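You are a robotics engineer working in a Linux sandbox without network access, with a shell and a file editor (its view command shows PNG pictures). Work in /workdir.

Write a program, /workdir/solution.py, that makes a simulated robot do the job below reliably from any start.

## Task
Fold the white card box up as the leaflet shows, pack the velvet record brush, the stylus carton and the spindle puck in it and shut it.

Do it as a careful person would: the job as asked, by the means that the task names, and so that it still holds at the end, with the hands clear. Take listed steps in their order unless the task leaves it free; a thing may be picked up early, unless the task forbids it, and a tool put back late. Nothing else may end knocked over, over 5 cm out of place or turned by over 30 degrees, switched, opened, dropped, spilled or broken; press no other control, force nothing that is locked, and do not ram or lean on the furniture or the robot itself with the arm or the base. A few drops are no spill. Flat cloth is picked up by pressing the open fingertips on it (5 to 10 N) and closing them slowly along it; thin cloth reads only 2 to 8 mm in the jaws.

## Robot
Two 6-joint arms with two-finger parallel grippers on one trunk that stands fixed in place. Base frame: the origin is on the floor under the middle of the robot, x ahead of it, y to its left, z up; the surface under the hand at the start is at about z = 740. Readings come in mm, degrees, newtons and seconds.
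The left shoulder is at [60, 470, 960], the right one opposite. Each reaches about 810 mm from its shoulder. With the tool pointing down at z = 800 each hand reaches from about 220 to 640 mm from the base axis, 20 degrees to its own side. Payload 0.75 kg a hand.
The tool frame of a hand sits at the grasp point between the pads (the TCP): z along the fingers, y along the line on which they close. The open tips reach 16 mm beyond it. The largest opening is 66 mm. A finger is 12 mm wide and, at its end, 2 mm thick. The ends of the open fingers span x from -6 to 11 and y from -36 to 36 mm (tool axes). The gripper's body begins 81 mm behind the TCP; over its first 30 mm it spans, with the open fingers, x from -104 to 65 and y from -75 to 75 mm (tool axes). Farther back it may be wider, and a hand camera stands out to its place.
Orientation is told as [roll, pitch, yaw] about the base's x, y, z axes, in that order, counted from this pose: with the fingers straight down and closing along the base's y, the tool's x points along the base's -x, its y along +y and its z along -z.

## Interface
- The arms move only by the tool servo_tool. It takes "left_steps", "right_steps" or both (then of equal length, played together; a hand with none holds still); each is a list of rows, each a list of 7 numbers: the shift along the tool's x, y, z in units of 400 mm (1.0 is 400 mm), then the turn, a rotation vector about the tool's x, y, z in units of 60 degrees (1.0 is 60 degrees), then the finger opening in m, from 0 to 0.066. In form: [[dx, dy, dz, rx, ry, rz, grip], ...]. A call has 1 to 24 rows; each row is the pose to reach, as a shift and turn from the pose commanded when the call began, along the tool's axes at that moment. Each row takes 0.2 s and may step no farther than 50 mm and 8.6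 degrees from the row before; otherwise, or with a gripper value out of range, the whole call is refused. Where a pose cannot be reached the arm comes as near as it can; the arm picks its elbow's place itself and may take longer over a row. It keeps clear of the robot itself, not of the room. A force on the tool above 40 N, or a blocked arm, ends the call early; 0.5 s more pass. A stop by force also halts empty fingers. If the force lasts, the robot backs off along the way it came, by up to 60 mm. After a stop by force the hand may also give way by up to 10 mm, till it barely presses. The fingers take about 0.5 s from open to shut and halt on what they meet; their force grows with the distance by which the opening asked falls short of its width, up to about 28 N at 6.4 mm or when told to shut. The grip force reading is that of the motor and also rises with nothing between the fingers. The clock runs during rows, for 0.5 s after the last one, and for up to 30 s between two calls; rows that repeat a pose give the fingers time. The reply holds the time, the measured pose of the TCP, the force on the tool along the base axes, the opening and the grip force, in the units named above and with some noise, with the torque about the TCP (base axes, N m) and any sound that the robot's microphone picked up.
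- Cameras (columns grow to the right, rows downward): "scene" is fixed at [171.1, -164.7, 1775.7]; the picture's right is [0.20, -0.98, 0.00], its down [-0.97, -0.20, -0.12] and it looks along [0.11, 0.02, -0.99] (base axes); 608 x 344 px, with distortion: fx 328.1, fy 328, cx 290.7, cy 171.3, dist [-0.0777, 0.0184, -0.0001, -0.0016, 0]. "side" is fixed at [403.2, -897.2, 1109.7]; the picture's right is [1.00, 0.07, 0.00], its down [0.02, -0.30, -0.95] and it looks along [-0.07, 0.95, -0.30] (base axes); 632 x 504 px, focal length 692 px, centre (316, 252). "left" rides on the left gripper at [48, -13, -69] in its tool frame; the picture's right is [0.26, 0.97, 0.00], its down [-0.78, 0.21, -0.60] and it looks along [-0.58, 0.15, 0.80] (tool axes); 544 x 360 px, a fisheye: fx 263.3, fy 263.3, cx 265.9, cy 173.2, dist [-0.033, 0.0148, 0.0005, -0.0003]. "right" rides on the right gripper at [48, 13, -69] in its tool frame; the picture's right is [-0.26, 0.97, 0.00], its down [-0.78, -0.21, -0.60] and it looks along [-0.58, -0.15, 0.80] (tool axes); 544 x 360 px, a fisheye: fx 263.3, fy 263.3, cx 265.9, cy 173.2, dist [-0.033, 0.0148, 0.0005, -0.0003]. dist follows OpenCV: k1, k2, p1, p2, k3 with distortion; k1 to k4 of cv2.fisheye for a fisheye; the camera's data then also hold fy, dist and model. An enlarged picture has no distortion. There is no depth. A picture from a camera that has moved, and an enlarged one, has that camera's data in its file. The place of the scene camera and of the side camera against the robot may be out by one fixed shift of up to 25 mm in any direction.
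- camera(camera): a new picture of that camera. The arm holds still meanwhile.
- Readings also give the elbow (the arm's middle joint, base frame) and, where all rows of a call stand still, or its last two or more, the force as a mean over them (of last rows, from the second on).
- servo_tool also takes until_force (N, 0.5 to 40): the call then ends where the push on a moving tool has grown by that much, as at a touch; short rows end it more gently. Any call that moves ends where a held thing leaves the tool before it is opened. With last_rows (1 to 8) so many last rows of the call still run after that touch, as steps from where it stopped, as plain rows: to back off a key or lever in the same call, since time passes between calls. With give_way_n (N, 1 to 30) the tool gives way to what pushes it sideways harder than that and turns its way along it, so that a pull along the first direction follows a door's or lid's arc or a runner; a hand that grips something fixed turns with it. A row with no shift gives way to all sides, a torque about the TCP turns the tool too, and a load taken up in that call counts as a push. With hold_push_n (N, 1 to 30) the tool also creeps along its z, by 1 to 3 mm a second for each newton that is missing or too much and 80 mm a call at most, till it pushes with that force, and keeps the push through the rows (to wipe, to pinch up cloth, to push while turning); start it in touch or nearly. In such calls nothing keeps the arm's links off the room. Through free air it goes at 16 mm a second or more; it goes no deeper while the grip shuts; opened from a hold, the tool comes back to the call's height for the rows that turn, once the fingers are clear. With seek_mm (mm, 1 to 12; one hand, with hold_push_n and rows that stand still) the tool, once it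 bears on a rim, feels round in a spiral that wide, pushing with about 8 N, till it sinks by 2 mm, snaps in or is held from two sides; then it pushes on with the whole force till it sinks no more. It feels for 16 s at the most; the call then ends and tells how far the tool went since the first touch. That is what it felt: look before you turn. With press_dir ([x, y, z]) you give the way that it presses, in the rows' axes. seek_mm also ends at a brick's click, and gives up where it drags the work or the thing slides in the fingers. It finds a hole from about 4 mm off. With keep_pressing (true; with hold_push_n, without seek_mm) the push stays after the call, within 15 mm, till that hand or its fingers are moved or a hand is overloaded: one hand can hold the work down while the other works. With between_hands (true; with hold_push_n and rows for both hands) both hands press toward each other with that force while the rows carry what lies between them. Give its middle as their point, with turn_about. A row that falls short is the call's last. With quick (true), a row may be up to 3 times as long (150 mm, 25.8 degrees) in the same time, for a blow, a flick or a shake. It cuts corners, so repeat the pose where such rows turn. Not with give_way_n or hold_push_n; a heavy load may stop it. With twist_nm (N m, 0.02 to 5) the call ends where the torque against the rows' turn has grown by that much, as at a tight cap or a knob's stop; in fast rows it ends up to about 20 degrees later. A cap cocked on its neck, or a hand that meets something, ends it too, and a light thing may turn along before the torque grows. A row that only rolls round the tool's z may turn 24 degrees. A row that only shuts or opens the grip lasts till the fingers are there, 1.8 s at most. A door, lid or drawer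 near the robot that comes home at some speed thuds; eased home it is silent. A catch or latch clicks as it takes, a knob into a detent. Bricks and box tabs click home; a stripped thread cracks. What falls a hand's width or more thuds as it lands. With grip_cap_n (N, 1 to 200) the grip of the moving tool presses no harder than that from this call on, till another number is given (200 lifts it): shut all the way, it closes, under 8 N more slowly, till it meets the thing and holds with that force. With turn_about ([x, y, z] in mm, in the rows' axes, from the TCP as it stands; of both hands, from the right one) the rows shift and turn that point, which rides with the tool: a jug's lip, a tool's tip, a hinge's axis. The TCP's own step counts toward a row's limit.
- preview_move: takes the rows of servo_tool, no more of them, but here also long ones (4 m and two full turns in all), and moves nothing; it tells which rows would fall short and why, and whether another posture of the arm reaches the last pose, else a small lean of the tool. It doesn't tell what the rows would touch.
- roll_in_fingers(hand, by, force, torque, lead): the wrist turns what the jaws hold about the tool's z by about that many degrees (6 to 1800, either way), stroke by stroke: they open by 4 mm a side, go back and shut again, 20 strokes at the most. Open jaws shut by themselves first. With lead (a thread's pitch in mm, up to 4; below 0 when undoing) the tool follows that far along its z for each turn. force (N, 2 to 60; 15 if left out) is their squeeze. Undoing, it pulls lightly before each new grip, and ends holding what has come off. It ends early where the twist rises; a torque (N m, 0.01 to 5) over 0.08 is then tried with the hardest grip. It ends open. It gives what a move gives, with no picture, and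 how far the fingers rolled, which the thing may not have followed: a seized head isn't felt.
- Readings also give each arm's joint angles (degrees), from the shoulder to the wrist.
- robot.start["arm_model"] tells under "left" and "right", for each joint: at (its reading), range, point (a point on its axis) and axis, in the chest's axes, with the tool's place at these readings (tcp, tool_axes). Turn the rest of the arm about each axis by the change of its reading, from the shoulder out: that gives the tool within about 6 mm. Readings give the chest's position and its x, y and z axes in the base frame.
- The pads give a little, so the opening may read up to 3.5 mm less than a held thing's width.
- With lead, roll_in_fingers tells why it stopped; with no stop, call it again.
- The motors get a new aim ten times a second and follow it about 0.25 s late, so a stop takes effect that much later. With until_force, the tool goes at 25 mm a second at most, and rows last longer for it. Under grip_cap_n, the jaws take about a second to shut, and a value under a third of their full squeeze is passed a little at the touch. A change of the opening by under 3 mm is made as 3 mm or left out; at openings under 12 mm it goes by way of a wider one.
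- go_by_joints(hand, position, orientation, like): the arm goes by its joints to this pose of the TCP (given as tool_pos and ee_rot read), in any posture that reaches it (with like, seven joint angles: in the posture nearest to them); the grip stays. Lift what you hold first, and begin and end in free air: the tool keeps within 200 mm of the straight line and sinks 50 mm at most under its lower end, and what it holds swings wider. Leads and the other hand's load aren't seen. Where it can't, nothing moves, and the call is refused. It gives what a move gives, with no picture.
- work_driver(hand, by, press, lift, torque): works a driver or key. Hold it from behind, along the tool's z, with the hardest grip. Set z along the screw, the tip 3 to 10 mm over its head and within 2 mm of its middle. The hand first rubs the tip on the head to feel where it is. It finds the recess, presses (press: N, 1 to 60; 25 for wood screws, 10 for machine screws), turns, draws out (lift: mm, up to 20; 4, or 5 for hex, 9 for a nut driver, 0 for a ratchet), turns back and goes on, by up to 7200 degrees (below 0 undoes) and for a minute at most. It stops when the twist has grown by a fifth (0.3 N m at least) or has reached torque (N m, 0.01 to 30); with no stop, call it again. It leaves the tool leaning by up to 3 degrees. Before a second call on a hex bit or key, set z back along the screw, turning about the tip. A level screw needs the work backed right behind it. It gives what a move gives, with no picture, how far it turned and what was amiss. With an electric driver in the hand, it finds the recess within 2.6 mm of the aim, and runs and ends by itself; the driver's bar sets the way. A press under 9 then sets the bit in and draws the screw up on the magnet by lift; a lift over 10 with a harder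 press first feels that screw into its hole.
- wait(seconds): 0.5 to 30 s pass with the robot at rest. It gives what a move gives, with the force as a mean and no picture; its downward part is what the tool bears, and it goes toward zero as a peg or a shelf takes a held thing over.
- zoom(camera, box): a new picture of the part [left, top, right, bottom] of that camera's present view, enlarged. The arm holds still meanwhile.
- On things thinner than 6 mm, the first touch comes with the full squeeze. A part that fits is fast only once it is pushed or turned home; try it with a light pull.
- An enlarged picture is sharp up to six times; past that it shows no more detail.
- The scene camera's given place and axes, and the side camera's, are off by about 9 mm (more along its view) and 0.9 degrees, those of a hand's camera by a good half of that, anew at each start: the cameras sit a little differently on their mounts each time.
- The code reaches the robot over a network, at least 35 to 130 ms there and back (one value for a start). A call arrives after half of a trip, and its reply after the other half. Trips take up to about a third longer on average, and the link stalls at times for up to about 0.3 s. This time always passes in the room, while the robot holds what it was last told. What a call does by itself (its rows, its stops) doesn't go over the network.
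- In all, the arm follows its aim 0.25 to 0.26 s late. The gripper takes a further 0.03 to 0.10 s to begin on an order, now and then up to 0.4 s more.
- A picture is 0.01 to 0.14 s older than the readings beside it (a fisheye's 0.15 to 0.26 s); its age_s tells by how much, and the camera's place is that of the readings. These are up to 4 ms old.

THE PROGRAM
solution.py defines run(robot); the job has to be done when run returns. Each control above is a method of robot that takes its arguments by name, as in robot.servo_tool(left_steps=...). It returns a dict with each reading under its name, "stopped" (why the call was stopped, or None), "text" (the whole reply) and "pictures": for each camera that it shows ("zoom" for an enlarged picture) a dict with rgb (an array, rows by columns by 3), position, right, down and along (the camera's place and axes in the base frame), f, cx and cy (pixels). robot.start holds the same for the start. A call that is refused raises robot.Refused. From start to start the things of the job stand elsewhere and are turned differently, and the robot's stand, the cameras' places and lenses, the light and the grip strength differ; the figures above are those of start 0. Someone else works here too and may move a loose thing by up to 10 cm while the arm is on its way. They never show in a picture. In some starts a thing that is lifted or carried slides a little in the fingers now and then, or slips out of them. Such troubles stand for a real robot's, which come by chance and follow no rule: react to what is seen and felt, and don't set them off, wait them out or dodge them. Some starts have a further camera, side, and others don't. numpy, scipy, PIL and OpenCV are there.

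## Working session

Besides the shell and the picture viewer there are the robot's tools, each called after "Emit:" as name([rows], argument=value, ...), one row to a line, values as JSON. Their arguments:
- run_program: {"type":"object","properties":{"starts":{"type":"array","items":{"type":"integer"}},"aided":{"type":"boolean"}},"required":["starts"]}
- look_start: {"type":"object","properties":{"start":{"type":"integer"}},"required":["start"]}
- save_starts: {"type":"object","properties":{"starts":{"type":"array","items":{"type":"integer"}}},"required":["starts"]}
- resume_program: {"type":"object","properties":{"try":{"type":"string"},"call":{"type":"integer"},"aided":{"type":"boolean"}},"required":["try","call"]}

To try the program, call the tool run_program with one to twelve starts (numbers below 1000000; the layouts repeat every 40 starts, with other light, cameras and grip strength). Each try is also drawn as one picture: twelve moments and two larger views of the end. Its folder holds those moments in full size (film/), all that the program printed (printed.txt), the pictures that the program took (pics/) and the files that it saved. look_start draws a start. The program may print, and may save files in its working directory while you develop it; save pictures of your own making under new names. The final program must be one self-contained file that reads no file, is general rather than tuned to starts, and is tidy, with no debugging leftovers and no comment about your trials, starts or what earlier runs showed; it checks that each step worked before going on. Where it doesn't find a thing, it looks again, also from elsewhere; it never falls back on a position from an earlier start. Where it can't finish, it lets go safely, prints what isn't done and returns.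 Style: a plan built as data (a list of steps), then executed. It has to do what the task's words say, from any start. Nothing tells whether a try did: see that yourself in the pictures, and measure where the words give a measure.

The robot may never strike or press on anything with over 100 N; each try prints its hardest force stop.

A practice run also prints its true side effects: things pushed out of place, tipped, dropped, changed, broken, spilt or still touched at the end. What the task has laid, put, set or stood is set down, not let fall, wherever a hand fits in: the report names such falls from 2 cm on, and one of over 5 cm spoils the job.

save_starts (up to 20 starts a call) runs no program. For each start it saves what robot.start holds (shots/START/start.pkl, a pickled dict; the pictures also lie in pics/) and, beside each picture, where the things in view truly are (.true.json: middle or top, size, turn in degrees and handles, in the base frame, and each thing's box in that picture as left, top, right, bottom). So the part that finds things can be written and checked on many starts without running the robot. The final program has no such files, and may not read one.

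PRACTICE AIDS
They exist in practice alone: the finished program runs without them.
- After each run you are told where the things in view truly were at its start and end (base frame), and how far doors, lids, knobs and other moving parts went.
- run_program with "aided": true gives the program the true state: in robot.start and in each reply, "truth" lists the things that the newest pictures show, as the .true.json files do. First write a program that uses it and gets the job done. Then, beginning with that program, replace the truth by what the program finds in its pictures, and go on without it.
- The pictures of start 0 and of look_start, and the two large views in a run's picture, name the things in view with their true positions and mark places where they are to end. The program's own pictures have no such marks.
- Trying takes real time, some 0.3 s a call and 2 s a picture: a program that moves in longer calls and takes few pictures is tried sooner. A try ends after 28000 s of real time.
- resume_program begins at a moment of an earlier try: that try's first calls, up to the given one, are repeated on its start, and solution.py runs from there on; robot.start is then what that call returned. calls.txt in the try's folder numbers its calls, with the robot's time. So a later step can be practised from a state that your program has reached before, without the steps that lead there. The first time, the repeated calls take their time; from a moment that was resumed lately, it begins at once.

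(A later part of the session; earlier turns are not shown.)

```bash
cd /workdir && cat src/a_head.py src/b_arm.py src/c_box.py
```

```text
"""Folds the white card box, packs the brush, the carton and the puck into it and shuts it.

Lengths are in mm, angles in degrees and forces in newtons. The box frame has its origin on the table
under the middle of the box's floor, x toward the right side wall and y toward the lid.
"""
import re
from collections import Counter
from contextlib import suppress
from copy import deepcopy
from dataclasses import dataclass, replace
from functools import cached_property
from itertools import product

import cv2
import numpy as np
from scipy.linalg import block_diag
from scipy.spatial.transform import Rotation

HANDS = ("left", "right")
TABLE = 740.0
X, Y, Z = np.eye(3)


class Trouble(Exception):
    """A step that could not be done."""


# ---------------------------------------------------------------- geometry

def unit(v):
    v = np.asarray(v, float)
    return v / (np.linalg.norm(v, axis=-1, keepdims=True) + 1e-12)


def cosd(a):
    return np.cos(np.radians(a))


def sind(a):
    return np.sin(np.radians(a))


def wrap(a, period=360.0):
    return (a + period / 2) % period - period / 2


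def Rx(a):
    c, s = cosd(a), sind(a)
    return np.array([[1, 0, 0], [0, c, -s], [0, s, c]])


def Ry(a):
    c, s = cosd(a), sind(a)
    return np.array([[c, 0, s], [0, 1, 0], [-s, 0, c]])


def Rz(a):
    c, s = cosd(a), sind(a)
    return np.array([[c, -s, 0], [s, c, 0], [0, 0, 1]])


def turn(vector):
    """Rotation matrix of a rotation vector in degrees."""
    return cv2.Rodrigues(np.radians(np.asarray(vector, float)))[0]


def turn_of(R):
    """Rotation vector, in degrees, of a rotation matrix."""
    return np.degrees(Rotation.from_matrix(R).as_rotvec())


@dataclass
class Frame:
    origin: np.ndarray
    axes: np.ndarray

    def __call__(self, *point):
        """Base coordinates of a point, or of an array of points, given in this frame."""
        return np.asarray(point[0] if len(point) == 1 else point, float) @ self.axes.T + self.origin

    def local(self, point):
        return (np.asarray(point, float) - self.origin) @ self.axes

    def child(self, origin, axes):
        return Frame(self(origin), self.axes @ axes)


def on_table(x, y, yaw):
    return Frame(np.array([x, y, TABLE]), Rz(yaw))


# ---------------------------------------------------------------- the arms

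SHOULDER = {"left": np.array([60.0, 470, 960]), "right": np.array([60.0, -470, 960])}
JOINT_SIGN = {"left": np.array([-1.0, 1, 1, -1, 1, -1]), "right": np.ones(6)}
UPPER_ARM, FOREARM, WRIST, ELBOW_BEND = 305.9, 300.0, 199.7, 11.2
JOINT_RANGE = np.array([[-175, 175], [-104, 70], [2, 178], [-175, 175], [-105, 126], [-175, 175.0]])
STIFFNESS = np.array([2.6, 4, 6, 2.7, 2.4, 2])      # N m per degree
DOWN = np.diag([-1.0, 1, -1])                       # the tool at roll, pitch and yaw zero
FLANGE = Ry(90)
TIP = np.array([3.5, 0, 17])                        # middle of the fingers' ends, tool frame
TIP_HALF_WIDTH = 5.0
WIDE = 66.0
REACH = 598.0                                       # of the wrist from the shoulder
MOST_LEAN = 75.5                                    # of the upper arm
PLATE_FRONT, PLATE_BOTTOM, PLATE_TOP = 180.0, 783.0, 833.0      # the plate that carries the arms
HAND_BODY = np.array([(x, side * y, z) for side in (1, -1) for x, y, z in
                      [(20, 75, -81), (-20, 75, -81), (-104, 30, -81), (-125, 30, -130), (68, 30, -62)]], float)


def chain(hand, q):
    """Tool position, tool axes, and a point and the axis of each joint."""
    q = np.asarray(q, float) * JOINT_SIGN[hand]
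    shoulder = SHOULDER[hand]
    upper = Rz(q[0]) @ Ry(q[1] + ELBOW_BEND)
    elbow = shoulder + upper[:, 2] * UPPER_ARM
    fore = upper @ Ry(q[2] - ELBOW_BEND - 90)
    wrist = elbow + fore[:, 0] * FOREARM
    rolled = fore @ Rx(q[3])
    bent = rolled @ Ry(q[4])
    R = bent @ Rx(q[5]) @ FLANGE
    points = np.array([shoulder, shoulder, elbow, wrist, wrist, wrist])
    axes = np.array([Z, upper[:, 1], upper[:, 1], fore[:, 0], rolled[:, 1], bent[:, 0]])
    return wrist + R[:, 2] * WRIST, R, points, axes * JOINT_SIGN[hand][:, None]


def forward(hand, q):
    return Frame(*chain(hand, q)[:2])


def arm_lean(w):
    """How far the upper arm leans forward when the wrist lies at w from the shoulder."""
    d = np.linalg.norm(w, axis=-1)
    return np.degrees(np.arccos(w[..., 2] / d)
                      - np.arccos(np.minimum((UPPER_ARM ** 2 + d * d - FOREARM ** 2) / (2 * UPPER_ARM * d), 1)))


def inverse(hand, position, R, flipped=False):
    """Joint angles, elbow up, that bring the tool to this pose, or None."""
    w = position - R[:, 2] * WRIST - SHOULDER[hand]
    d = np.linalg.norm(w)
    if not 60 < d < UPPER_ARM + FOREARM - 1:
        return None
    waist, lean = np.degrees(np.arctan2(w[1], w[0])), arm_lean(w)
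    bend = 180 - np.degrees(np.arccos((UPPER_ARM ** 2 + FOREARM ** 2 - d * d) / (2 * UPPER_ARM * FOREARM)))
    M = (Rz(waist) @ Ry(lean + bend - 90)).T @ R @ FLANGE.T
    s = -1 if flipped else 1
    wrist = np.degrees([np.arctan2(s * M[1, 0], -s * M[2, 0]), s * np.arccos(np.clip(M[0, 0], -1, 1)),
                        np.arctan2(s * M[0, 1], s * M[0, 2])])
    return np.r_[waist, lean - ELBOW_BEND, bend + ELBOW_BEND, wrist] * JOINT_SIGN[hand]


def joint_torques(hand, q, point, force):
    """Torques (N m) with which the joints exert a force at a point."""
    _, _, points, axes = chain(hand, q)
    return np.cross(axes, point - points) @ force / 1000


def own_weight(hand, q):
    """Torques (N m) that the arm's weight puts on its joints."""
    _, R, points, axes = chain(hand, q)
    shoulder, elbow, wrist = points[1:4]
    torques = np.zeros(6)
    for at, mass, joints in (((shoulder + elbow) / 2, 0.8, 2), ((elbow + wrist) / 2, 0.7, 3),
                             (wrist + R[:, 2] * 80, 0.9, 6)):
        torques[:joints] -= 9.81e-3 * mass * np.cross(axes, at - points)[:joints, 2]
    return torques


class Slack:
    """How far each soft joint trails its command, by friction and by sag; learnt from free moves."""

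    def __init__(self):
        self.terms = np.array([[0.16, 0, 0, 0], [0.55, 0.095, -0.19, 0], [0.25, 0.08, -0.13, 0],
                               [0.2, 0.1, -0.3, 0], [0.26, 0.1, -0.35, 0], [0.18, 0, 0, 0]])
        spread = np.array([[0.04, 0, 0, 0.03], [0.1, 0.015, 0.02, 0.1], [0.07, 0.015, 0.08, 0.15],
                           [0.03, 0.05, 0.1, 0.03], [0.04, 0.05, 0.1, 0.04], [0.03, 0, 0, 0.02]])
        self.doubt = [np.diag(row ** 2) for row in spread]

    @staticmethod
    def causes(way, weight, load):
        return np.c_[way, way * abs(load), weight, np.ones(6)]

    def __call__(self, way, weight, load):
        return (self.terms * self.causes(way, weight, load)).sum(1)

    def learn(self, joints, way, weight, trail):
        causes = self.causes(way, weight, weight)
        for j in joints:
            gain = self.doubt[j] @ causes[j] / (causes[j] @ self.doubt[j] @ causes[j] + 0.2 ** 2)
            self.terms[j] += gain * np.clip(trail[j] - self.terms[j] @ causes[j], -0.8, 0.8)
            self.doubt[j] -= np.outer(gain, causes[j] @ self.doubt[j])


@dataclass
class Aim:
    """Where a hand is to be.

    point is where the end of one finger (finger: +1 or -1 along the tool's y) or the middle between
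    them (0) is to lie, corner which of its corners (+1 or -1 along the tool's x; 0: its middle).
    span is the distance between the fingers, grip the opening asked for, push the force to exert.
    """
    point: np.ndarray
    axes: np.ndarray
    span: float = 0.0
    finger: float = 0.0
    corner: float = 0.0
    grip: float = None
    push: tuple = (0.0, 0.0, 0.0)

    @property
    def offset(self):
        return TIP + [self.corner * TIP_HALF_WIDTH, self.finger * self.span / 2, 0]

    @property
    def tool(self):
        return Frame(self.point - self.axes @ self.offset, self.axes)

    @property
    def wrist(self):
        return self.tool(0, 0, -WRIST)

    @property
    def opening(self):
        return self.span if self.grip is None else self.grip

    @property
    def hull(self):
        """The outermost points of the hand."""
        tips = [TIP + [0, side * (self.span / 2 + 1.3), 0] for side in (1, -1)]
        return self.tool(np.vstack([tips, HAND_BODY]))

    def gap(self, points):
        """How far the nearest of some points lies outside the hand."""
        x, y, z = self.tool.local(points).T
        y, back = abs(y), TIP[2] - z
        fingers = [-back, back - 98, self.span / 2 - y, 0.9 * (y - self.span / 2 - 1.3 - 0.45 * back),
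                   x - np.minimum(8.5 + 0.31 * back, 28), np.maximum(-1.5 - 0.58 * back, -38) - x]
        rail = [98 - back, y - 75, abs(x) - 30]
        block = [98 - back, y - 45, x - 65, -125 - x]
        camera = [72 - back, y - 35, abs(x - 50) - 22]
        return min(np.max(part, axis=0).min(initial=999) for part in (fingers, rail, block, camera))

    def moved(self, shift, **changes):
        return replace(self, point=self.point + shift, **changes)

    def seen_as(self, other):
        """The same pose, told by the point of the hand that the other aim uses."""
        same = replace(self, finger=other.finger, corner=other.corner)
        return replace(same, point=self.tool(same.offset))

    def toward(self, other, t):
        start = self.seen_as(other)

        def mix(a, b):
            return np.asarray(a) * (1 - t) + np.asarray(b) * t

        return replace(other, point=mix(start.point, other.point), span=mix(self.span, other.span),
                       axes=self.axes @ turn(turn_of(self.axes.T @ other.axes) * t),
                       grip=mix(self.opening, other.opening), push=mix(self.push, other.push))


class Arm:
    """One arm: its readings, its calibration and what it was last told."""

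    def __init__(self, hand, reply):
        self.hand = hand
        self.offsets = np.zeros(6)      # true joint angles less the readings
        self.mount = np.zeros(6)        # shift and turn of the hand's camera from its nominal place
        self.slack = Slack()
        self.bias = np.zeros(6)         # what the slack misses at this place
        self.way = np.zeros(6)          # the way each joint last moved
        self.lead = np.zeros(6)         # how far the command runs ahead to exert a push
        self.adrift = True              # whether the commanded pose is known only roughly
        self.read(reply)
        self.aim, self.goal, self.sent = self.now(), self.q, self.q

    def read(self, reply):
        hand = self.hand
        coarse = np.array(reply[hand + "_joint angles"], float)[[0, 1, 3, 4, 5, 6]]
        R = Rotation.from_euler("xyz", reply[hand + "_ee_rot"], degrees=True).as_matrix() @ DOWN
        fine = inverse(hand, np.array(reply[hand + "_tool_pos"], float), R, coarse[4] < 0)
        self.q = coarse if fine is None or abs(fine - coarse).max() > 2 else fine
        self.force = np.array(reply[hand + "_wrist_force"], float)
        self.opening = reply[hand + "_opening"]
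        self.squeeze = reply[hand + "_finger_force"]

    def halted(self):
        """Take it that the robot has told the arm to stay where it is."""
        weight = own_weight(self.hand, self.q)
        self.sent, self.adrift = self.q + 0.7 * self.slack(np.zeros(6), weight, weight), True

    def rebase(self):
        """Take the measured pose as the aim."""
        self.goal = self.q.copy()
        self.lead, self.way, self.bias = np.zeros((3, 6))
        self.aim = replace(self.now(), grip=self.aim.opening)

    @property
    def tool(self):
        return forward(self.hand, self.q + self.offsets)

    def now(self, like=None):
        """The measured pose as an aim."""
        aim = Aim(self.tool(TIP), self.tool.axes, self.opening)
        return aim if like is None else aim.seen_as(like)

    def solve(self, aim):
        """Joint readings at which the hand is at the aim, or None."""
        q = inverse(self.hand, aim.tool.origin, aim.axes)
        if q is None:
            return None
        q = q - self.offsets
        return q if ((q > JOINT_RANGE[:, 0] + 4) & (q < JOINT_RANGE[:, 1] - 4)).all() else None

    def command(self, q, aim):
        """Joint angles to ask for so that the soft joints come to rest at q and exert the aim's push."""
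        effort = joint_torques(self.hand, q + self.offsets, aim.point, np.asarray(aim.push))
        lead, weight = effort / STIFFNESS, own_weight(self.hand, q)
        self.way = np.clip(self.way + (q + lead - self.goal - self.lead) / 0.12, -1, 1)
        self.goal, self.lead, self.aim = q, lead, aim
        return q + lead + self.slack(self.way, weight, weight - effort) - self.bias

    def adopt(self):
        """Take the place where the hand has come to rest as its aim, and leave the command as it is."""
        self.aim = replace(self.now(self.aim), span=self.aim.span, grip=self.aim.grip, push=self.aim.push)
        self.bias += self.q - self.goal
        self.goal = self.q.copy()

    def line(self, aims, step, swing, start=None):
        """Straight stretches through the aims, as (joint angles, aim) for each row."""
        path, last = [], start or self.aim
        for aim in aims:
            n = max(np.linalg.norm(aim.point - last.seen_as(aim).point) / step,
                    np.linalg.norm(turn_of(last.axes.T @ aim.axes)) / swing,
                    np.linalg.norm(np.subtract(aim.push, last.push)) / 6, abs(aim.span - last.span) / 14, 1)
            n = int(np.ceil(n - 1e-6))
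            path += [last.toward(aim, i / n) for i in range(1, n)] + [aim]
            last = aim
        path = [(self.solve(aim), aim) for aim in path]
        if any(q is None for q, _ in path):
            raise Trouble(f"the {self.hand} hand does not reach {aims[-1].point.round()}")
        return path

    def sweep(self, start, aim):
        """Like line(), but straight in the joints' angles."""
        first, last = self.solve(start), self.solve(aim)
        if first is None or last is None:
            raise Trouble(f"the {self.hand} hand does not reach {aim.point.round()}")
        n = int(np.ceil(max(abs(last - first) @ [1 / 4.5, 1 / 4.5, 1 / 7.5, 1 / 14, 1 / 14, 1 / 14], 1)))
        return [(first + (last - first) * i / n, aim) for i in range(1, n + 1)]

    def lifted(self, aim, height):
        """The aim raised to at least this height, and drawn in as far as the arm's reach asks."""
        aim = aim.moved(Z * max(height - aim.point[2], 0), push=np.zeros(3))
        wrist = aim.wrist - SHOULDER[self.hand]
        return aim.moved(-unit(wrist) * max(np.linalg.norm(wrist) - REACH - 2, 0))

    def rows(self, path):
        """Commanded joint angles and openings for a path, in steps that a row may take."""
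        out, last = [], self.sent
        for q, aim in path:
            q = self.command(q, aim)
            a, b = forward(self.hand, last), forward(self.hand, q)
            n = int(max(np.linalg.norm(b.origin - a.origin) / 42,
                        np.linalg.norm(turn_of(a.axes.T @ b.axes)) / 7.5)) + 1
            out += [(last + (q - last) * i / n, aim.opening) for i in range(1, n + 1)]
            last = q
        return out

    def steps(self, rows):
        """Rows as servo_tool takes them: shifts and turns from the pose last commanded."""
        start, steps = forward(self.hand, self.sent), []
        for self.sent, opening in rows:
            tool = forward(self.hand, self.sent)
            steps.append([*start.local(tool.origin) / 400, *turn_of(start.axes.T @ tool.axes) / 60,
                          np.clip(opening, 0, WIDE) / 1000])
        return np.array(steps).tolist()


class Arms:
    """Moves the two arms along aims."""

    def __init__(self, robot):
        self.robot = robot
        self.arm = {hand: Arm(hand, robot.start) for hand in HANDS}
        self.heard = ""

    def __getitem__(self, hand):
        return self.arm[hand]

    def take(self, reply):
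        self.heard += str(reply.get("heard", ""))
        for arm in self.arm.values():
            arm.read(reply)

    def wait(self, seconds):
        self.take(self.robot.wait(seconds=seconds))

    def anchor(self, hand):
        """Command an absolute pose close by, from which the relative rows can be reckoned."""
        arm = self.arm[hand]
        tool = forward(hand, arm.q)
        position = tool.origin + 4 * unit(SHOULDER[hand] - tool.origin)
        angles = Rotation.from_matrix(tool.axes @ DOWN).as_euler("xyz", degrees=True)
        self.take(self.robot.go_by_joints(hand=hand, position=position.tolist(), orientation=angles.tolist()))
        arm.rebase()
        arm.sent = inverse(hand, position, tool.axes, arm.q[4] < 0)
        arm.adrift = False

    def play(self, paths, rest=1, carrying=False, **options):
        """Run the hands' paths, stretched to the same length, and rest for some rows at their ends.

        The robot halts both hands when card slips from between the fingers; unless they carry something, they go on.
        """
        count = max(map(len, paths.values()))
        rows = {hand: self.arm[hand].rows([path[i * len(path) // count] for i in range(count)] + path[-1:] * rest)
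                for hand, path in paths.items()}
        count, first, halts = max(map(len, rows.values())), 0, 0
        while first < count:
            last = min(first + 24, count)
            steps = {hand + "_steps": self.arm[hand].steps([own[min(i, len(own) - 1)] for i in range(first, last)])
                     for hand, own in rows.items()}
            reply = self.robot.servo_tool(**steps, **options)
            self.take(reply)
            fault = reply["stopped"] or next((key for key in reply if "out of reach" in key), None)
            if not fault:
                first, options = last, {}
                continue
            slip = re.search(r"row (\d+).*left the tool", fault)
            halts += 1
            for hand, arm in self.arm.items():
                if any(arm.aim.push):
                    rows.setdefault(hand, [(arm.sent, arm.aim.opening)])
                arm.halted()
            if carrying or not slip or halts > 3:
                for arm in self.arm.values():
                    arm.rebase()
                raise Trouble(fault)
            first, options = max(first + int(slip[1]) - 2, 0), {}

    def move(self, hand, *aims, step=25.0, swing=6.0, **options):
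        self.play({hand: self.arm[hand].line(aims, step, swing)}, **options)

    def move_both(self, aims, step, **options):
        """Straight moves of the hands, each through its own aims, that begin and end together."""
        self.play({hand: self.arm[hand].line(own, step, 3.0) for hand, own in aims.items()}, **options)

    def stay(self, hand, rows=2, **options):
        arm = self.arm[hand]
        self.play({hand: [(arm.goal, arm.aim)]}, rows - 1, **options)

    def fly(self, hand, path):
        """A long move through free air, from which the joints' slack is learnt."""
        arm = self.arm[hand]
        arm.bias[:] = 0
        before = path[-2][0] if len(path) > 1 else arm.goal
        self.play({hand: path}, 2)
        if not arm.adrift:
            moving = np.flatnonzero(abs(arm.goal - before) > 0.12)
            arm.slack.learn(moving, arm.way, own_weight(hand, arm.q), arm.sent - arm.q)

    def settle(self, hand):
        """Nudge the joints if the hand has come to rest well off its aim."""
        arm = self.arm[hand]
        for _ in range(2):
            if np.linalg.norm((arm.tool(TIP) - arm.aim.tool(TIP)) * [1, 1, 0.7]) < 2.5:
                return
            error = arm.goal - arm.q
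            off = abs(error) > [0.06, 0.06, 0.08, 0.15, 0.15, 0.3]
            arm.bias -= np.where(off, error, 0) * np.where(np.sign(error) != np.sign(arm.way), 0.5, 0.8)
            arm.way = np.where(off, np.sign(error), arm.way)
            self.stay(hand)


# ---------------------------------------------------------------- the box

CARD = 3.0
WALL_TOP = 56.3                                     # height of the rolled front wall


@dataclass
class Panel:
    """A panel of the flat blank: its parent, the middle of its crease, the way it points from there."""
    parent: str
    crease: tuple
    heading: float
    outline: list

    @cached_property
    def flat(self):
        """Frame of the crease on the flat blank: x across the panel, y along the crease, z to the inside."""
        return Frame(np.array([*self.crease, CARD / 2]), Rz(self.heading))

    @cached_property
    def corners(self):
        return self.flat.local([(x, y, CARD / 2) for x, y in self.outline])

    @cached_property
    def length(self):
        return self.corners[:, 0].max()


def mirrored(outline, sx=-1, sy=1):
    return [(sx * x, sy * y) for x, y in outline][::sx * sy]


def both_halves(outline):
    return outline + mirrored(outline)


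SIDE = [(86.6, -79.1), (140, -79.1), (140, 79.1), (86.6, 79.1)]
EAR = [(89.8, 78.2), (137.8, 78.2), (137.8, 119), (127.7, 138.6), (89.8, 138.6)]
TAB = [(32, -196.5), (62.5, -196.5), (65, -193.4), (29.5, -193.4)]
WING = [(82, 141.5), (92, 143.5), (101, 150), (109, 159), (118, 173.5), (127.3, 191), (127.3, 264.3), (82, 281.4)]
PANELS = {
    "floor": Panel(None, (0, 0), 0, both_halves([(86.6, -81.6), (86.6, 81.6)])),
    "right side": Panel("floor", (86.6, 0), 0, SIDE),
    "left side": Panel("floor", (-86.6, 0), 180, mirrored(SIDE)),
    "right back ear": Panel("right side", (113.8, 78.2), 90, EAR),
    "left back ear": Panel("left side", (-113.8, 78.2), 90, mirrored(EAR)),
    "right front ear": Panel("right side", (113.8, -78.2), -90, mirrored(EAR, 1, -1)),
    "left front ear": Panel("left side", (-113.8, -78.2), -90, mirrored(EAR, -1, -1)),
    "front wall": Panel("floor", (0, -81.6), -90, both_halves([(88, -134.8), (88, -81.6)])),
    "wall top": Panel("front wall", (0, -134.8), -90, both_halves([(84.2, -141.4), (84.2, -134.8)])),
    "inner wall": Panel("wall top", (0, -141.4), -90, both_halves([(81.2, -193.4), (84, -141.4)])),
    "right tab": Panel("inner wall", (47, -193.4), -90, TAB),
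    "left tab": Panel("inner wall", (-47, -193.4), -90, mirrored(TAB)),
    "back wall": Panel("floor", (0, 81.6), 90, both_halves([(87, 81.6), (87, 134.6)])),
    "lid": Panel("back wall", (0, 134.6), 90, both_halves([(82.3, 134.6), (82.3, 288.8)])),
    "right wing": Panel("lid", (82, 228), 0, WING),
    "left wing": Panel("lid", (-82, 228), 180, mirrored(WING)),
    "flap": Panel("lid", (0, 288.8), 90, both_halves([(77.3, 288.8), (65.8, 333.4)])),
}
CREASES = [name for name, panel in PANELS.items() if panel.parent and not name.endswith("tab")]


def carried_by(*names):
    """These panels and all that hang on them."""
    found = []
    for name, panel in PANELS.items():
        if name in names or panel.parent in found:
            found.append(name)
    return found


class Solid:
    """A panel as a convex slab with white faces and dark cut edges, and points along its rims."""

    def __init__(self, name):
        panel = PANELS[name]
        creases = [other.flat for other in PANELS.values() if other.parent == name] + [panel.flat] * bool(panel.parent)
        normals, limits, white, rims = [Z, -Z], [CARD / 2] * 2, [True] * 2, []
        for a, b in zip(panel.corners, np.roll(panel.corners, -1, 0)):
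            along, length = unit(b - a), np.linalg.norm(b - a)
            folded = any(abs(crease.local(panel.flat((a + b) / 2))[0]) < 1.2 for crease in creases)
            normals.append(np.cross(along, Z))
            limits.append(normals[-1] @ a)
            white.append(folded)
            for s in np.linspace(3, length - 3, int(length / 6) * (length > 8)):
                rims += [[*(a + along * s + Z * z), *along, 0.9 if folded else 0.4] for z in (CARD / 2, -CARD / 2)]
        self.normals, self.limits, self.white, self.rims = map(np.array, (normals, limits, white, rims))

    def strike(self, origin, rays):
        """How far each ray goes before it meets the slab, and whether it meets white card there."""
        slope = rays @ self.normals.T
        far = (self.limits - self.normals @ origin) / np.where(slope == 0, 1e-12, slope)
        entry = np.where(slope < 0, far, -np.inf)
        meets = (entry.max(1) < np.where(slope >= 0, far, np.inf).min(1)) & (entry.max(1) > 0)
        return np.where(meets, entry.max(1), np.inf), self.white[entry.argmax(1)]


SOLIDS = {name: Solid(name) for name in PANELS}


class Box:
    """The box at a place (x, y, yaw) with its creases folded by the given angles."""

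    def __init__(self, place=(0, 0, 0), angle=()):
        self.place = np.array(place, float)
        self.angle = {**dict.fromkeys(PANELS, 0.0), **dict(angle)}
        self.frame = on_table(*place)
        self.panels = {}

    def folded(self, angle):
        return Box(self.place, {**self.angle, **angle})

    def moved(self, place):
        return Box(place, self.angle)

    def crease(self, name):
        """Frame of a panel's crease, with x where the panel would lie if it were not folded."""
        panel = PANELS[name]
        if not panel.parent:
            return self.frame.child(panel.flat.origin, panel.flat.axes)
        parent = PANELS[panel.parent].flat
        return self.panel(panel.parent).child(parent.local(panel.flat.origin), parent.axes.T @ panel.flat.axes)

    def panel(self, name):
        if name not in self.panels:
            self.panels[name] = self.crease(name).child(np.zeros(3), Ry(-self.angle[name]))
        return self.panels[name]

    def corners(self):
        return np.vstack([self.panel(name)(panel.corners) for name, panel in PANELS.items()])

    def rims(self):
        return np.vstack([self.panel(name)(solid.rims[::2, :3]) for name, solid in SOLIDS.items()])

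    def strike(self, origin, rays):
        """How far each ray goes before it meets the box, and whether it meets white card there."""
        nearest, white = np.full(len(rays), np.inf), np.zeros(len(rays), bool)
        for name, solid in SOLIDS.items():
            far, pale = solid.strike(self.panel(name).local(origin), rays @ self.panel(name).axes)
            white = np.where(far < nearest, pale, white)
            nearest = np.minimum(far, nearest)
        return nearest, white
```

```bash
cd /workdir && cat src/e_room.py src/f_job.py
```

```text
# ---------------------------------------------------------------- the table and the things on it

class Chart:
    """A view redrawn from above for one level: rows run along x, columns along y."""

    def __init__(self, view, low, high, level, cell):
        self.low, self.cell = np.array(low, float), cell
        x, y = np.mgrid[low[0]:high[0]:cell, low[1]:high[1]:cell]
        self.points = np.dstack([x, y, np.full_like(x, TABLE + level, float)])
        pixels = view.pixels(self.points)
        self.rgb = sample(view.rgb, pixels, 0.0)
        self.pale = sample(view.pale, pixels, 0.0)
        self.seen = np.isfinite(sample(view.pale, pixels))

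    def disc(self, size):
        return disc(int(size / self.cell) | 1)

    def value(self, image, points, outside):
        return sample(image, ((points[..., :2] - self.low) / self.cell)[..., ::-1], outside)


def gold_lettering(chart):
    red, green, blue = cv2.split(chart.rgb)
    ground = cv2.morphologyEx(chart.rgb, cv2.MORPH_OPEN, chart.disc(15))
    return (green > ground[..., 1] + 28) & (ground[..., 0] > 1.2 * ground[..., 2]) & (green > 1.08 * blue)


def green_card(chart):
    red, green, blue = cv2.split(chart.rgb)
    return (green > 1.1 * red + 4) & (green > 1.1 * blue + 4)


def red_plastic(chart):
    red, green, blue = cv2.split(chart.rgb)
    return (red - 2 * green + blue > 0.28 * red + 10) & (red > 1.25 * blue)


@dataclass(eq=False)
class Item:
    """A thing to be packed. It is known by a coloured mark of some length and width at some height."""
    name: str
    size: tuple
    mark: callable
    mark_size: tuple
    squeeze: float
    berth: tuple                    # its place (x, y, yaw) in the box
    place: np.ndarray = None        # its place on the table
    level: float = 0.0              # of what it stands on

    @property
    def round(self):
        return self.size[0] == self.size[1]

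    def outline(self, place=None, room=(0, 0)):
        """Points round its foot, with some room added along and across it."""
        half = np.array(self.size[:2]) / 2 + room
        ring = unit(np.c_[cosd(np.arange(0, 360, 15)), sind(np.arange(0, 360, 15))])
        ring = ring if self.round and max(room) <= 0 else ring / abs(ring).max(1, keepdims=True)
        return on_table(*(self.place if place is None else place))(np.c_[ring * half, np.zeros(len(ring))])

    def gap(self, another, place=None):
        """How far it lies, or would lie at some place, from another item."""
        points = on_table(*another.place).local(self.outline(place))[:, :2]
        return (abs(points) - np.array(another.size[:2]) / 2).max(1).min()

    def find(self, view, room, middle, reach, lift=0.0):
        """Its place (x, y, yaw) as the view shows it on the table within a reach of some middle, or None."""
        length, width, height = self.mark_size
        chart = Chart(view, np.subtract(middle[:2], reach), np.add(middle[:2], reach), height + lift, 1.0)
        chart.rgb = blurred(chart.rgb, 0.8)
        mask = self.mark(chart) & (room.edge_gap(chart.points) > -15) & (room.leaflet_gap(chart.points) > 0)
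        mask = cv2.morphologyEx(mask.astype(np.uint8), cv2.MORPH_CLOSE, chart.disc(7))
        best, least = None, 1.0
        for contour in cv2.findContours(mask, cv2.RETR_EXTERNAL, cv2.CHAIN_APPROX_NONE)[0]:
            spot, sides, angle = cv2.minAreaRect(contour[..., ::-1])
            misfit = np.hypot((max(sides) - length) / 17, (min(sides) - width) / 15)
            filled = cv2.contourArea(cv2.convexHull(contour)) / (sides[0] * sides[1] + 1)
            place = np.r_[chart.low + spot, 0 if self.round else wrap(angle + 90 * (sides[1] > sides[0]), 180)]
            if misfit < least and filled > 0.6 and view.past_fingers(self.outline(place, (-4, -4)) + Z * (height + lift)):
                best, least = place, misfit
        return best


def make_items():
    return [Item("velvet record brush", (90, 30, 20), gold_lettering, (62, 8, 20), 10, (0, 20, 0)),
            Item("stylus carton", (52, 38, 18), green_card, (54, 40, 9), 6, (-30, -36, 90)),
            Item("spindle puck", (38, 38, 17), red_plastic, (40, 39, 9), 10, (30, -36, 90))]


class Room:
    """The table's near and right edges and the leaflet that stands on it, as a view from above shows them."""

    LEAFLET_LEAN = 0.5              # how far the leaflet falls back for each mm of height

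    def __init__(self, view, box):
        chart = self.chart = Chart(view, (150, -600), (900, 650), 0, 3.0)
        x, y = chart.points[:, 0, 0], chart.points[0, :, 1]
        rays = unit(chart.points - view.frame.origin).reshape(-1, 3)
        blank = np.isfinite(box.strike(view.frame.origin, rays)[0]).reshape(chart.seen.shape)
        free = cv2.erode((chart.seen & ~blank).astype(np.uint8), chart.disc(22)) > 0
        tone = blurred(np.log(chart.rgb + 10), 1.0)

        def edge(axis, along, start, band):
            """The first long straight line across the table from a start on down an axis."""
            change = np.ma.array(abs(np.gradient(tone, axis=axis)).max(2), mask=~(free & band))
            lines = np.ma.median(change, axis=1 - axis).filled(0) > 0.022
            return along[lines & (along < start)].max(initial=along[0])

        self.right = edge(1, y, min(box.place[1] - 250, -150), (abs(x - 470) < 130)[:, None])
        self.near = edge(0, x, 400, ((y > self.right + 20) & (y < 400))[None, :])
        table = np.median(chart.pale[(abs(x - 470) < 130)[:, None] & (y > self.right) & (y < 0) & free])
        paper = (chart.pale > (table + 0.75) / 2) & free & (x > 440)[:, None] & (y > self.right + 30)
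        paper = cv2.morphologyEx(paper.astype(np.uint8), cv2.MORPH_CLOSE, chart.disc(15))
        paper = cv2.morphologyEx(paper, cv2.MORPH_OPEN, chart.disc(45))
        for contour in cv2.findContours(paper, cv2.RETR_EXTERNAL, cv2.CHAIN_APPROX_SIMPLE)[0]:
            ahead = contour[:, 0, 1] < contour[:, 0, 1].min() + 170 / chart.cell
            cv2.fillConvexPoly(paper, cv2.convexHull(contour[ahead]), 1)
        paper = np.maximum.accumulate(paper, axis=0)
        outside, inside = (cv2.distanceTransform(mask, cv2.DIST_L2, 5) for mask in (1 - paper, paper))
        self.gap = np.minimum(outside - inside, 300) * chart.cell

    def leaflet_gap(self, points):
        """How far points lie from the leaflet."""
        return self.chart.value(self.gap, points - (points[..., 2:] - TABLE) * self.LEAFLET_LEAN * X, 300.0)

    def edge_gap(self, points):
        """How far points lie inside the table's edges."""
        return np.minimum(points[..., 0] - self.near, points[..., 1] - self.right)



# ---------------------------------------------------------------- looking and moving about

HOME = {"left": Aim(np.array([330.0, 430, 990]), DOWN, WIDE), "right": Aim(np.array([330.0, -430, 990]), DOWN, WIDE)}
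CAMERA = {"left": Frame(np.array([48.0, -13, -69]), unit([-0.52, 0.13, 0.85])),
          "right": Frame(np.array([48.0, 13, -69]), unit([-0.52, -0.13, 0.85]))}
NEAR_BY, FAR_OFF, ANYWHERE = [(18, 6, 3)], [(120, 24, 8), (12, 5, 3)], [(260, 180, 12), (16, 6, 4)]


def other(hand):
    return HANDS[hand == "left"]


def fingertip(point, axes, span=0.0):
    """The fingers with their lowest corner at a point."""
    return Aim(point, axes, span, corner=float(np.clip(-axes[2, 0] * 30, -1, 1)))


def leaning(hand, point, lean):
    """A turn that leans a tool at this point back toward its shoulder."""
    return turn(np.cross(unit((point - SHOULDER[hand]) * [1, 1, 0]), Z) * lean)


def gaze(hand, target, axes, distance):
    """The aim from which the hand's camera has the target between its open fingers."""
    return Aim(target - axes @ (CAMERA[hand].origin + CAMERA[hand].axes * distance - TIP), axes, WIDE)


def lookout(hand, box):
    """Where a hand that has nothing else to do watches the box from."""
    frame = on_table(*np.clip(box.place, (330, -30, 0), (410, 110, 0)))
    if hand == "right":
        return Aim(frame(0, -270, 150), Rz(90) @ DOWN, WIDE)
    return Aim(frame(0, 310, 245), Rz(-90) @ DOWN, WIDE)


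def apart(place, another):
    """By how much two places differ, at about a hand's breadth from their middle."""
    return np.linalg.norm((np.asarray(place) - another) * [1, 1, 1.5])


class Job:
    """The robot with all that it has found out."""

    def __init__(self, robot):
        self.robot = robot
        self.arms = Arms(robot)
        self.tracker = Tracker()
        self.items = make_items()
        self.room = None
        self.calibrated = set()
        self.locked = set()             # creases that the front wall holds fast
        self.bends = Counter()          # how often each crease has been bent as far as the fingers take it

    @property
    def box(self):
        return self.tracker.box

    def enough(self, crease, angle):
        """The angle at which a crease counts as folded: a little less once further bending has not helped."""
        return angle - 2 * np.clip(self.bends[crease] - 1, 0, 2)

    def trust(self, tracker):
        self.tracker = tracker
        for hand in HANDS:
            self.arms[hand].offsets = tracker.offsets(hand)

    def shoot(self, camera):
        picture = self.robot.camera(camera=camera)["pictures"][camera]
        view = View(camera, picture, self.arms[camera].q if camera in HANDS else None)
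        self.tracker.aim_view(view)
        return view

    def match(self, views, ranges, searches, windows=(7, 4, 3, 3)):
        """Fit the box to the views, after ever wider searches for its place. Returns whether it fits.

        Each of the ranges names creases that have moved, with the least and the most that their angles may be.
        """
        moved = carried_by(*(name for group in ranges for name in group))
        for search in searches:
            trial = deepcopy(self.tracker)
            for name in CREASES:
                trial.loosen(name, 1.5 * (abs(self.box.angle[name]) > 4 and name not in self.locked))
            for reach, swing, step in search:
                trial.hunt(views, reach, swing, step, [name for name in PANELS if name not in moved])
            for group in ranges:
                trial.scan(views, group)
            panel, fits = trial.fit(views, windows)
            if fits.sum() >= 45 and fits.mean() > 0.7 and all((fits[panel == name] - 0.45).sum() > -4 for name in moved):
                self.trust(trial)
                return True
        return False

    def look(self, *hands, ranges=()):
        """Find the box, and the angles of some creases within their ranges, with the hands' cameras."""
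        views = [self.shoot(hand) for hand in hands]
        if not self.match(views, ranges, [NEAR_BY, FAR_OFF]):
            raise Trouble("the box is not seen where it should be")
        return views

    def watch(self, *hands):
        for hand in hands:
            self.travel(hand, lookout(hand, self.box))

    def look_again(self, ranges=()):
        """Find the box from the lookouts, if need be after a search of the whole table."""
        self.watch(*HANDS)
        with suppress(Trouble):
            return self.look(*HANDS, ranges=ranges)
        self.go_home()
        self.match([self.shoot("scene")], ranges, [FAR_OFF, ANYWHERE])
        self.watch(*HANDS)
        return self.look(*HANDS, ranges=ranges)

    def obstacles(self, but=None):
        """Points on the box and on the things that lie about."""
        tops = [item.outline() + Z * (item.level + item.size[2])
                for item in self.items if item is not but and item.place is not None]
        return np.vstack([self.box.rims(), *tops])

    def leeway(self, hand, hull, wrist):
        """How far a hand stays within its reach, off the robot and off the leaflet; also for many poses at once."""
        out = wrist - SHOULDER[hand]
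        reach = np.minimum(REACH - np.linalg.norm(out, axis=-1), 3 * (MOST_LEAN - arm_lean(out)))
        plate = np.maximum(hull[..., 0] - PLATE_FRONT, hull[..., 2] - PLATE_TOP) - 25
        pillar = np.linalg.norm((hull - SHOULDER[hand])[..., :2], axis=-1) - 150
        return np.minimum(reach, np.min([plate, pillar, self.room.leaflet_gap(hull) - 8], axis=0).min(-1))

    def possible(self, hand, aim, spare=0.0):
        if self.leeway(hand, aim.hull, aim.wrist) < spare or aim.hull[2:, 2].min() < TABLE + 20:
            return False
        q = self.arms[hand].solve(aim)
        return q is not None and q[4] > 12

    def travel(self, hand, aim):
        """Go up, across and down to an aim in free air, no higher than what stands in the way asks for."""
        arm = self.arms[hand]
        if arm.adrift and arm.tool(TIP)[2] > TABLE + 75:
            self.arms.anchor(hand)
        start = arm.aim.seen_as(aim)
        if np.linalg.norm(start.point - aim.point) + np.linalg.norm(turn_of(start.axes.T @ aim.axes)) < 1:
            return
        obstacles = self.obstacles() if self.room else np.zeros((0, 3))

        def clear(q):
            tool = forward(hand, q + arm.offsets)
            pose = Aim(tool(TIP), tool.axes, aim.span)
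            return (pose.hull[:, 2].min() > TABLE + 30 and pose.gap(obstacles) > 10
                    and (not self.room or self.leeway(hand, pose.hull, pose.wrist) > -8))

        for height in TABLE + np.array([40, 80, 120, 160, 210, 260]):
            up, over = arm.lifted(arm.aim, height), arm.lifted(aim, height)
            across = arm.sweep(up, over)
            if all(clear(q) for q, _ in across):
                down = arm.line([aim], 25, 6, over) if np.linalg.norm(over.point - aim.point) > 1 else []
                return self.arms.fly(hand, arm.line([up], 25, 6) + across + down)
        raise Trouble(f"the {hand} hand finds no way to {aim.point.round()}")

    def go_home(self):
        for hand in HANDS:
            self.travel(hand, HOME[hand])

    def hover(self, hand, aim, height=95.0):
        """Go high over an aim, and open the fingers so that the camera sees past them."""
        self.travel(hand, self.arms[hand].lifted(Aim(aim.tool(TIP), aim.axes, WIDE), TABLE + height))

    def approach(self, hand, aim, *watchers, height=95.0):
        """Go over an aim, and make sure that the box has stayed where it was."""
        before, start = self.box.place, self.arms[hand].tool.origin
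        self.hover(hand, aim, height)
        if np.linalg.norm(self.arms[hand].tool.origin - start) > 45:
            self.look(hand, *watchers)
        if apart(before, self.box.place) > 15:
            raise Trouble("the box has been moved")

    def press(self, hand, aim, force, flat=True):
        """Come straight down on the aim and press there; flat: on card that lies on the table."""
        arms, arm = self.arms, self.arms[hand]
        self.travel(hand, aim.moved(6 * Z))
        arms.settle(hand)
        arms.move(hand, aim, aim.moved(0, push=-force * Z), step=3)
        if abs(arm.now(aim).point[2] - aim.point[2]) > 5:
            raise Trouble(f"the {hand} hand has not come down on what it should press")
        if flat:
            self.tracker.touch(hand, arm.q, aim.offset, aim.point[2])
            self.trust(self.tracker)
        arm.adopt()

    def let_go(self, *hands, shifts=(25 * Z,)):
        """Ease the push of the hands and take them away."""
        eased = {hand: self.arms[hand].aim.moved(0, push=np.zeros(3)) for hand in hands}
        self.arms.move_both({hand: [aim, *map(aim.moved, shifts)] for hand, aim in eased.items()}, 15)
        for hand in hands:
            self.arms[hand].bias[:] = 0

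    def withdraw(self, hand):
        """Whatever a hand was at: open fingers let go and rise, shut ones are drawn back first."""
        arm = self.arms[hand]
        arm.bias[:] = 0
        now = arm.now()
        if now.point[2] < TABLE + 140:
            if now.span < 3:
                aims = [arm.lifted(now.moved(-30 * now.axes[:, 2]), 0)]
            else:
                lower = now.seen_as(replace(now, finger=-np.clip(10 * now.axes[2, 1], -1, 1)))
                aims = [replace(lower, span=min(now.span + 12, WIDE))] * 3
            with suppress(Trouble):
                self.arms.move(hand, *aims, arm.lifted(aims[-1], TABLE + 100), step=12, grip_cap_n=200)

    def recover(self):
        for hand in sorted(HANDS, key=lambda hand: -self.arms[hand].aim.push[2]):
            self.withdraw(hand)


# ---------------------------------------------------------------- steps, and the first of them

class Step:
    """A step of the plan. It is tried until done() holds, with the box where the hands can take up its poses()."""

    title = ""
    station = None      # where the box lies best for it
    ranges = ()         # the creases that it moves, with the angles at which a try that breaks off may leave them

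    def poses(self, box):
        """The poses, as (hand, aim), that the step takes up round a box."""
        return []

    def done(self, job):
        raise NotImplementedError

    def do(self, job):
        raise NotImplementedError


class Survey(Step):
    title = "find the blank, the table's edges and the leaflet"

    def done(self, job):
        return job.room is not None

    def do(self, job):
        job.go_home()
        view = job.shoot("scene")
        job.tracker.expect("place", (380, 110, 0), (300, 300, 90))
        if not job.match([view], (), [ANYWHERE], (12, 7, 4, 3, 3)):
            raise Trouble("the blank is not seen")
        job.tracker.expect("scene", 0, [16] * 3 + [0.8] * 3)
        job.tracker.loosen("place", (22, 22, 1.5))
        job.tracker.aim_view(view)
        job.room = Room(view, job.box)


@dataclass
class Calibrate(Step):
    """Learn the errors of an arm's joints and of its camera from varied views of the flat blank."""
    hand: str

    @property
    def title(self):
        return f"calibrate the {self.hand} hand"

    def done(self, job):
        return self.hand in job.calibrated

    def options(self, job):
        hand, side, leans = self.hand, 1 if self.hand == "left" else -1, (-30, 0, 30)
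        for y, yaw, rx, ry, far in product(30 + side * np.array([0, 130, 260]), range(-135, 136, 45), leans, leans, (250, 330, 430)):
            aim = gaze(hand, job.box.frame(0, y, 0), turn([rx, ry, 0]) @ Rz(yaw) @ DOWN, far)
            steep = (aim.axes @ CAMERA[hand].axes)[2] < -0.6
            free = (aim.hull.min(0) > [PLATE_FRONT + 40, -np.inf, TABLE + 85]).all() and aim.point[1] * side > -150
            if steep and free and job.possible(hand, aim, 20):
                yield job.arms[hand].solve(aim) * [2, 2, 2, 1, 1, 0.4], far, aim

    def do(self, job):
        hand, options, tried, good = self.hand, list(self.options(job)), [], 0

        def worth(option):
            posture, far, aim = option
            if not tried:
                return -abs(far - 330) - 400 * (1 + aim.axes[2, 2]) - 0.3 * np.linalg.norm(aim.point - HOME[hand].point)
            return min(np.linalg.norm(posture - old) for old in tried) - 0.2 * far

        job.go_home()
        while good < 6 and len(tried) < min(10, len(options)):
            posture, _, aim = max(options, key=worth)
            tried.append(posture)
            with suppress(Trouble):
                job.travel(hand, aim)
                windows = (36, 24, 15, 9, 5, 3, 3) if good < 3 else (12, 7, 4, 3, 3)
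                good += job.match([job.shoot(hand)], (), [[], [(120, 18, 8)]], windows)
        job.go_home()
        if good < 3:
            raise Trouble(f"the {hand} hand's camera does not make out the blank")
        job.calibrated.add(hand)
```

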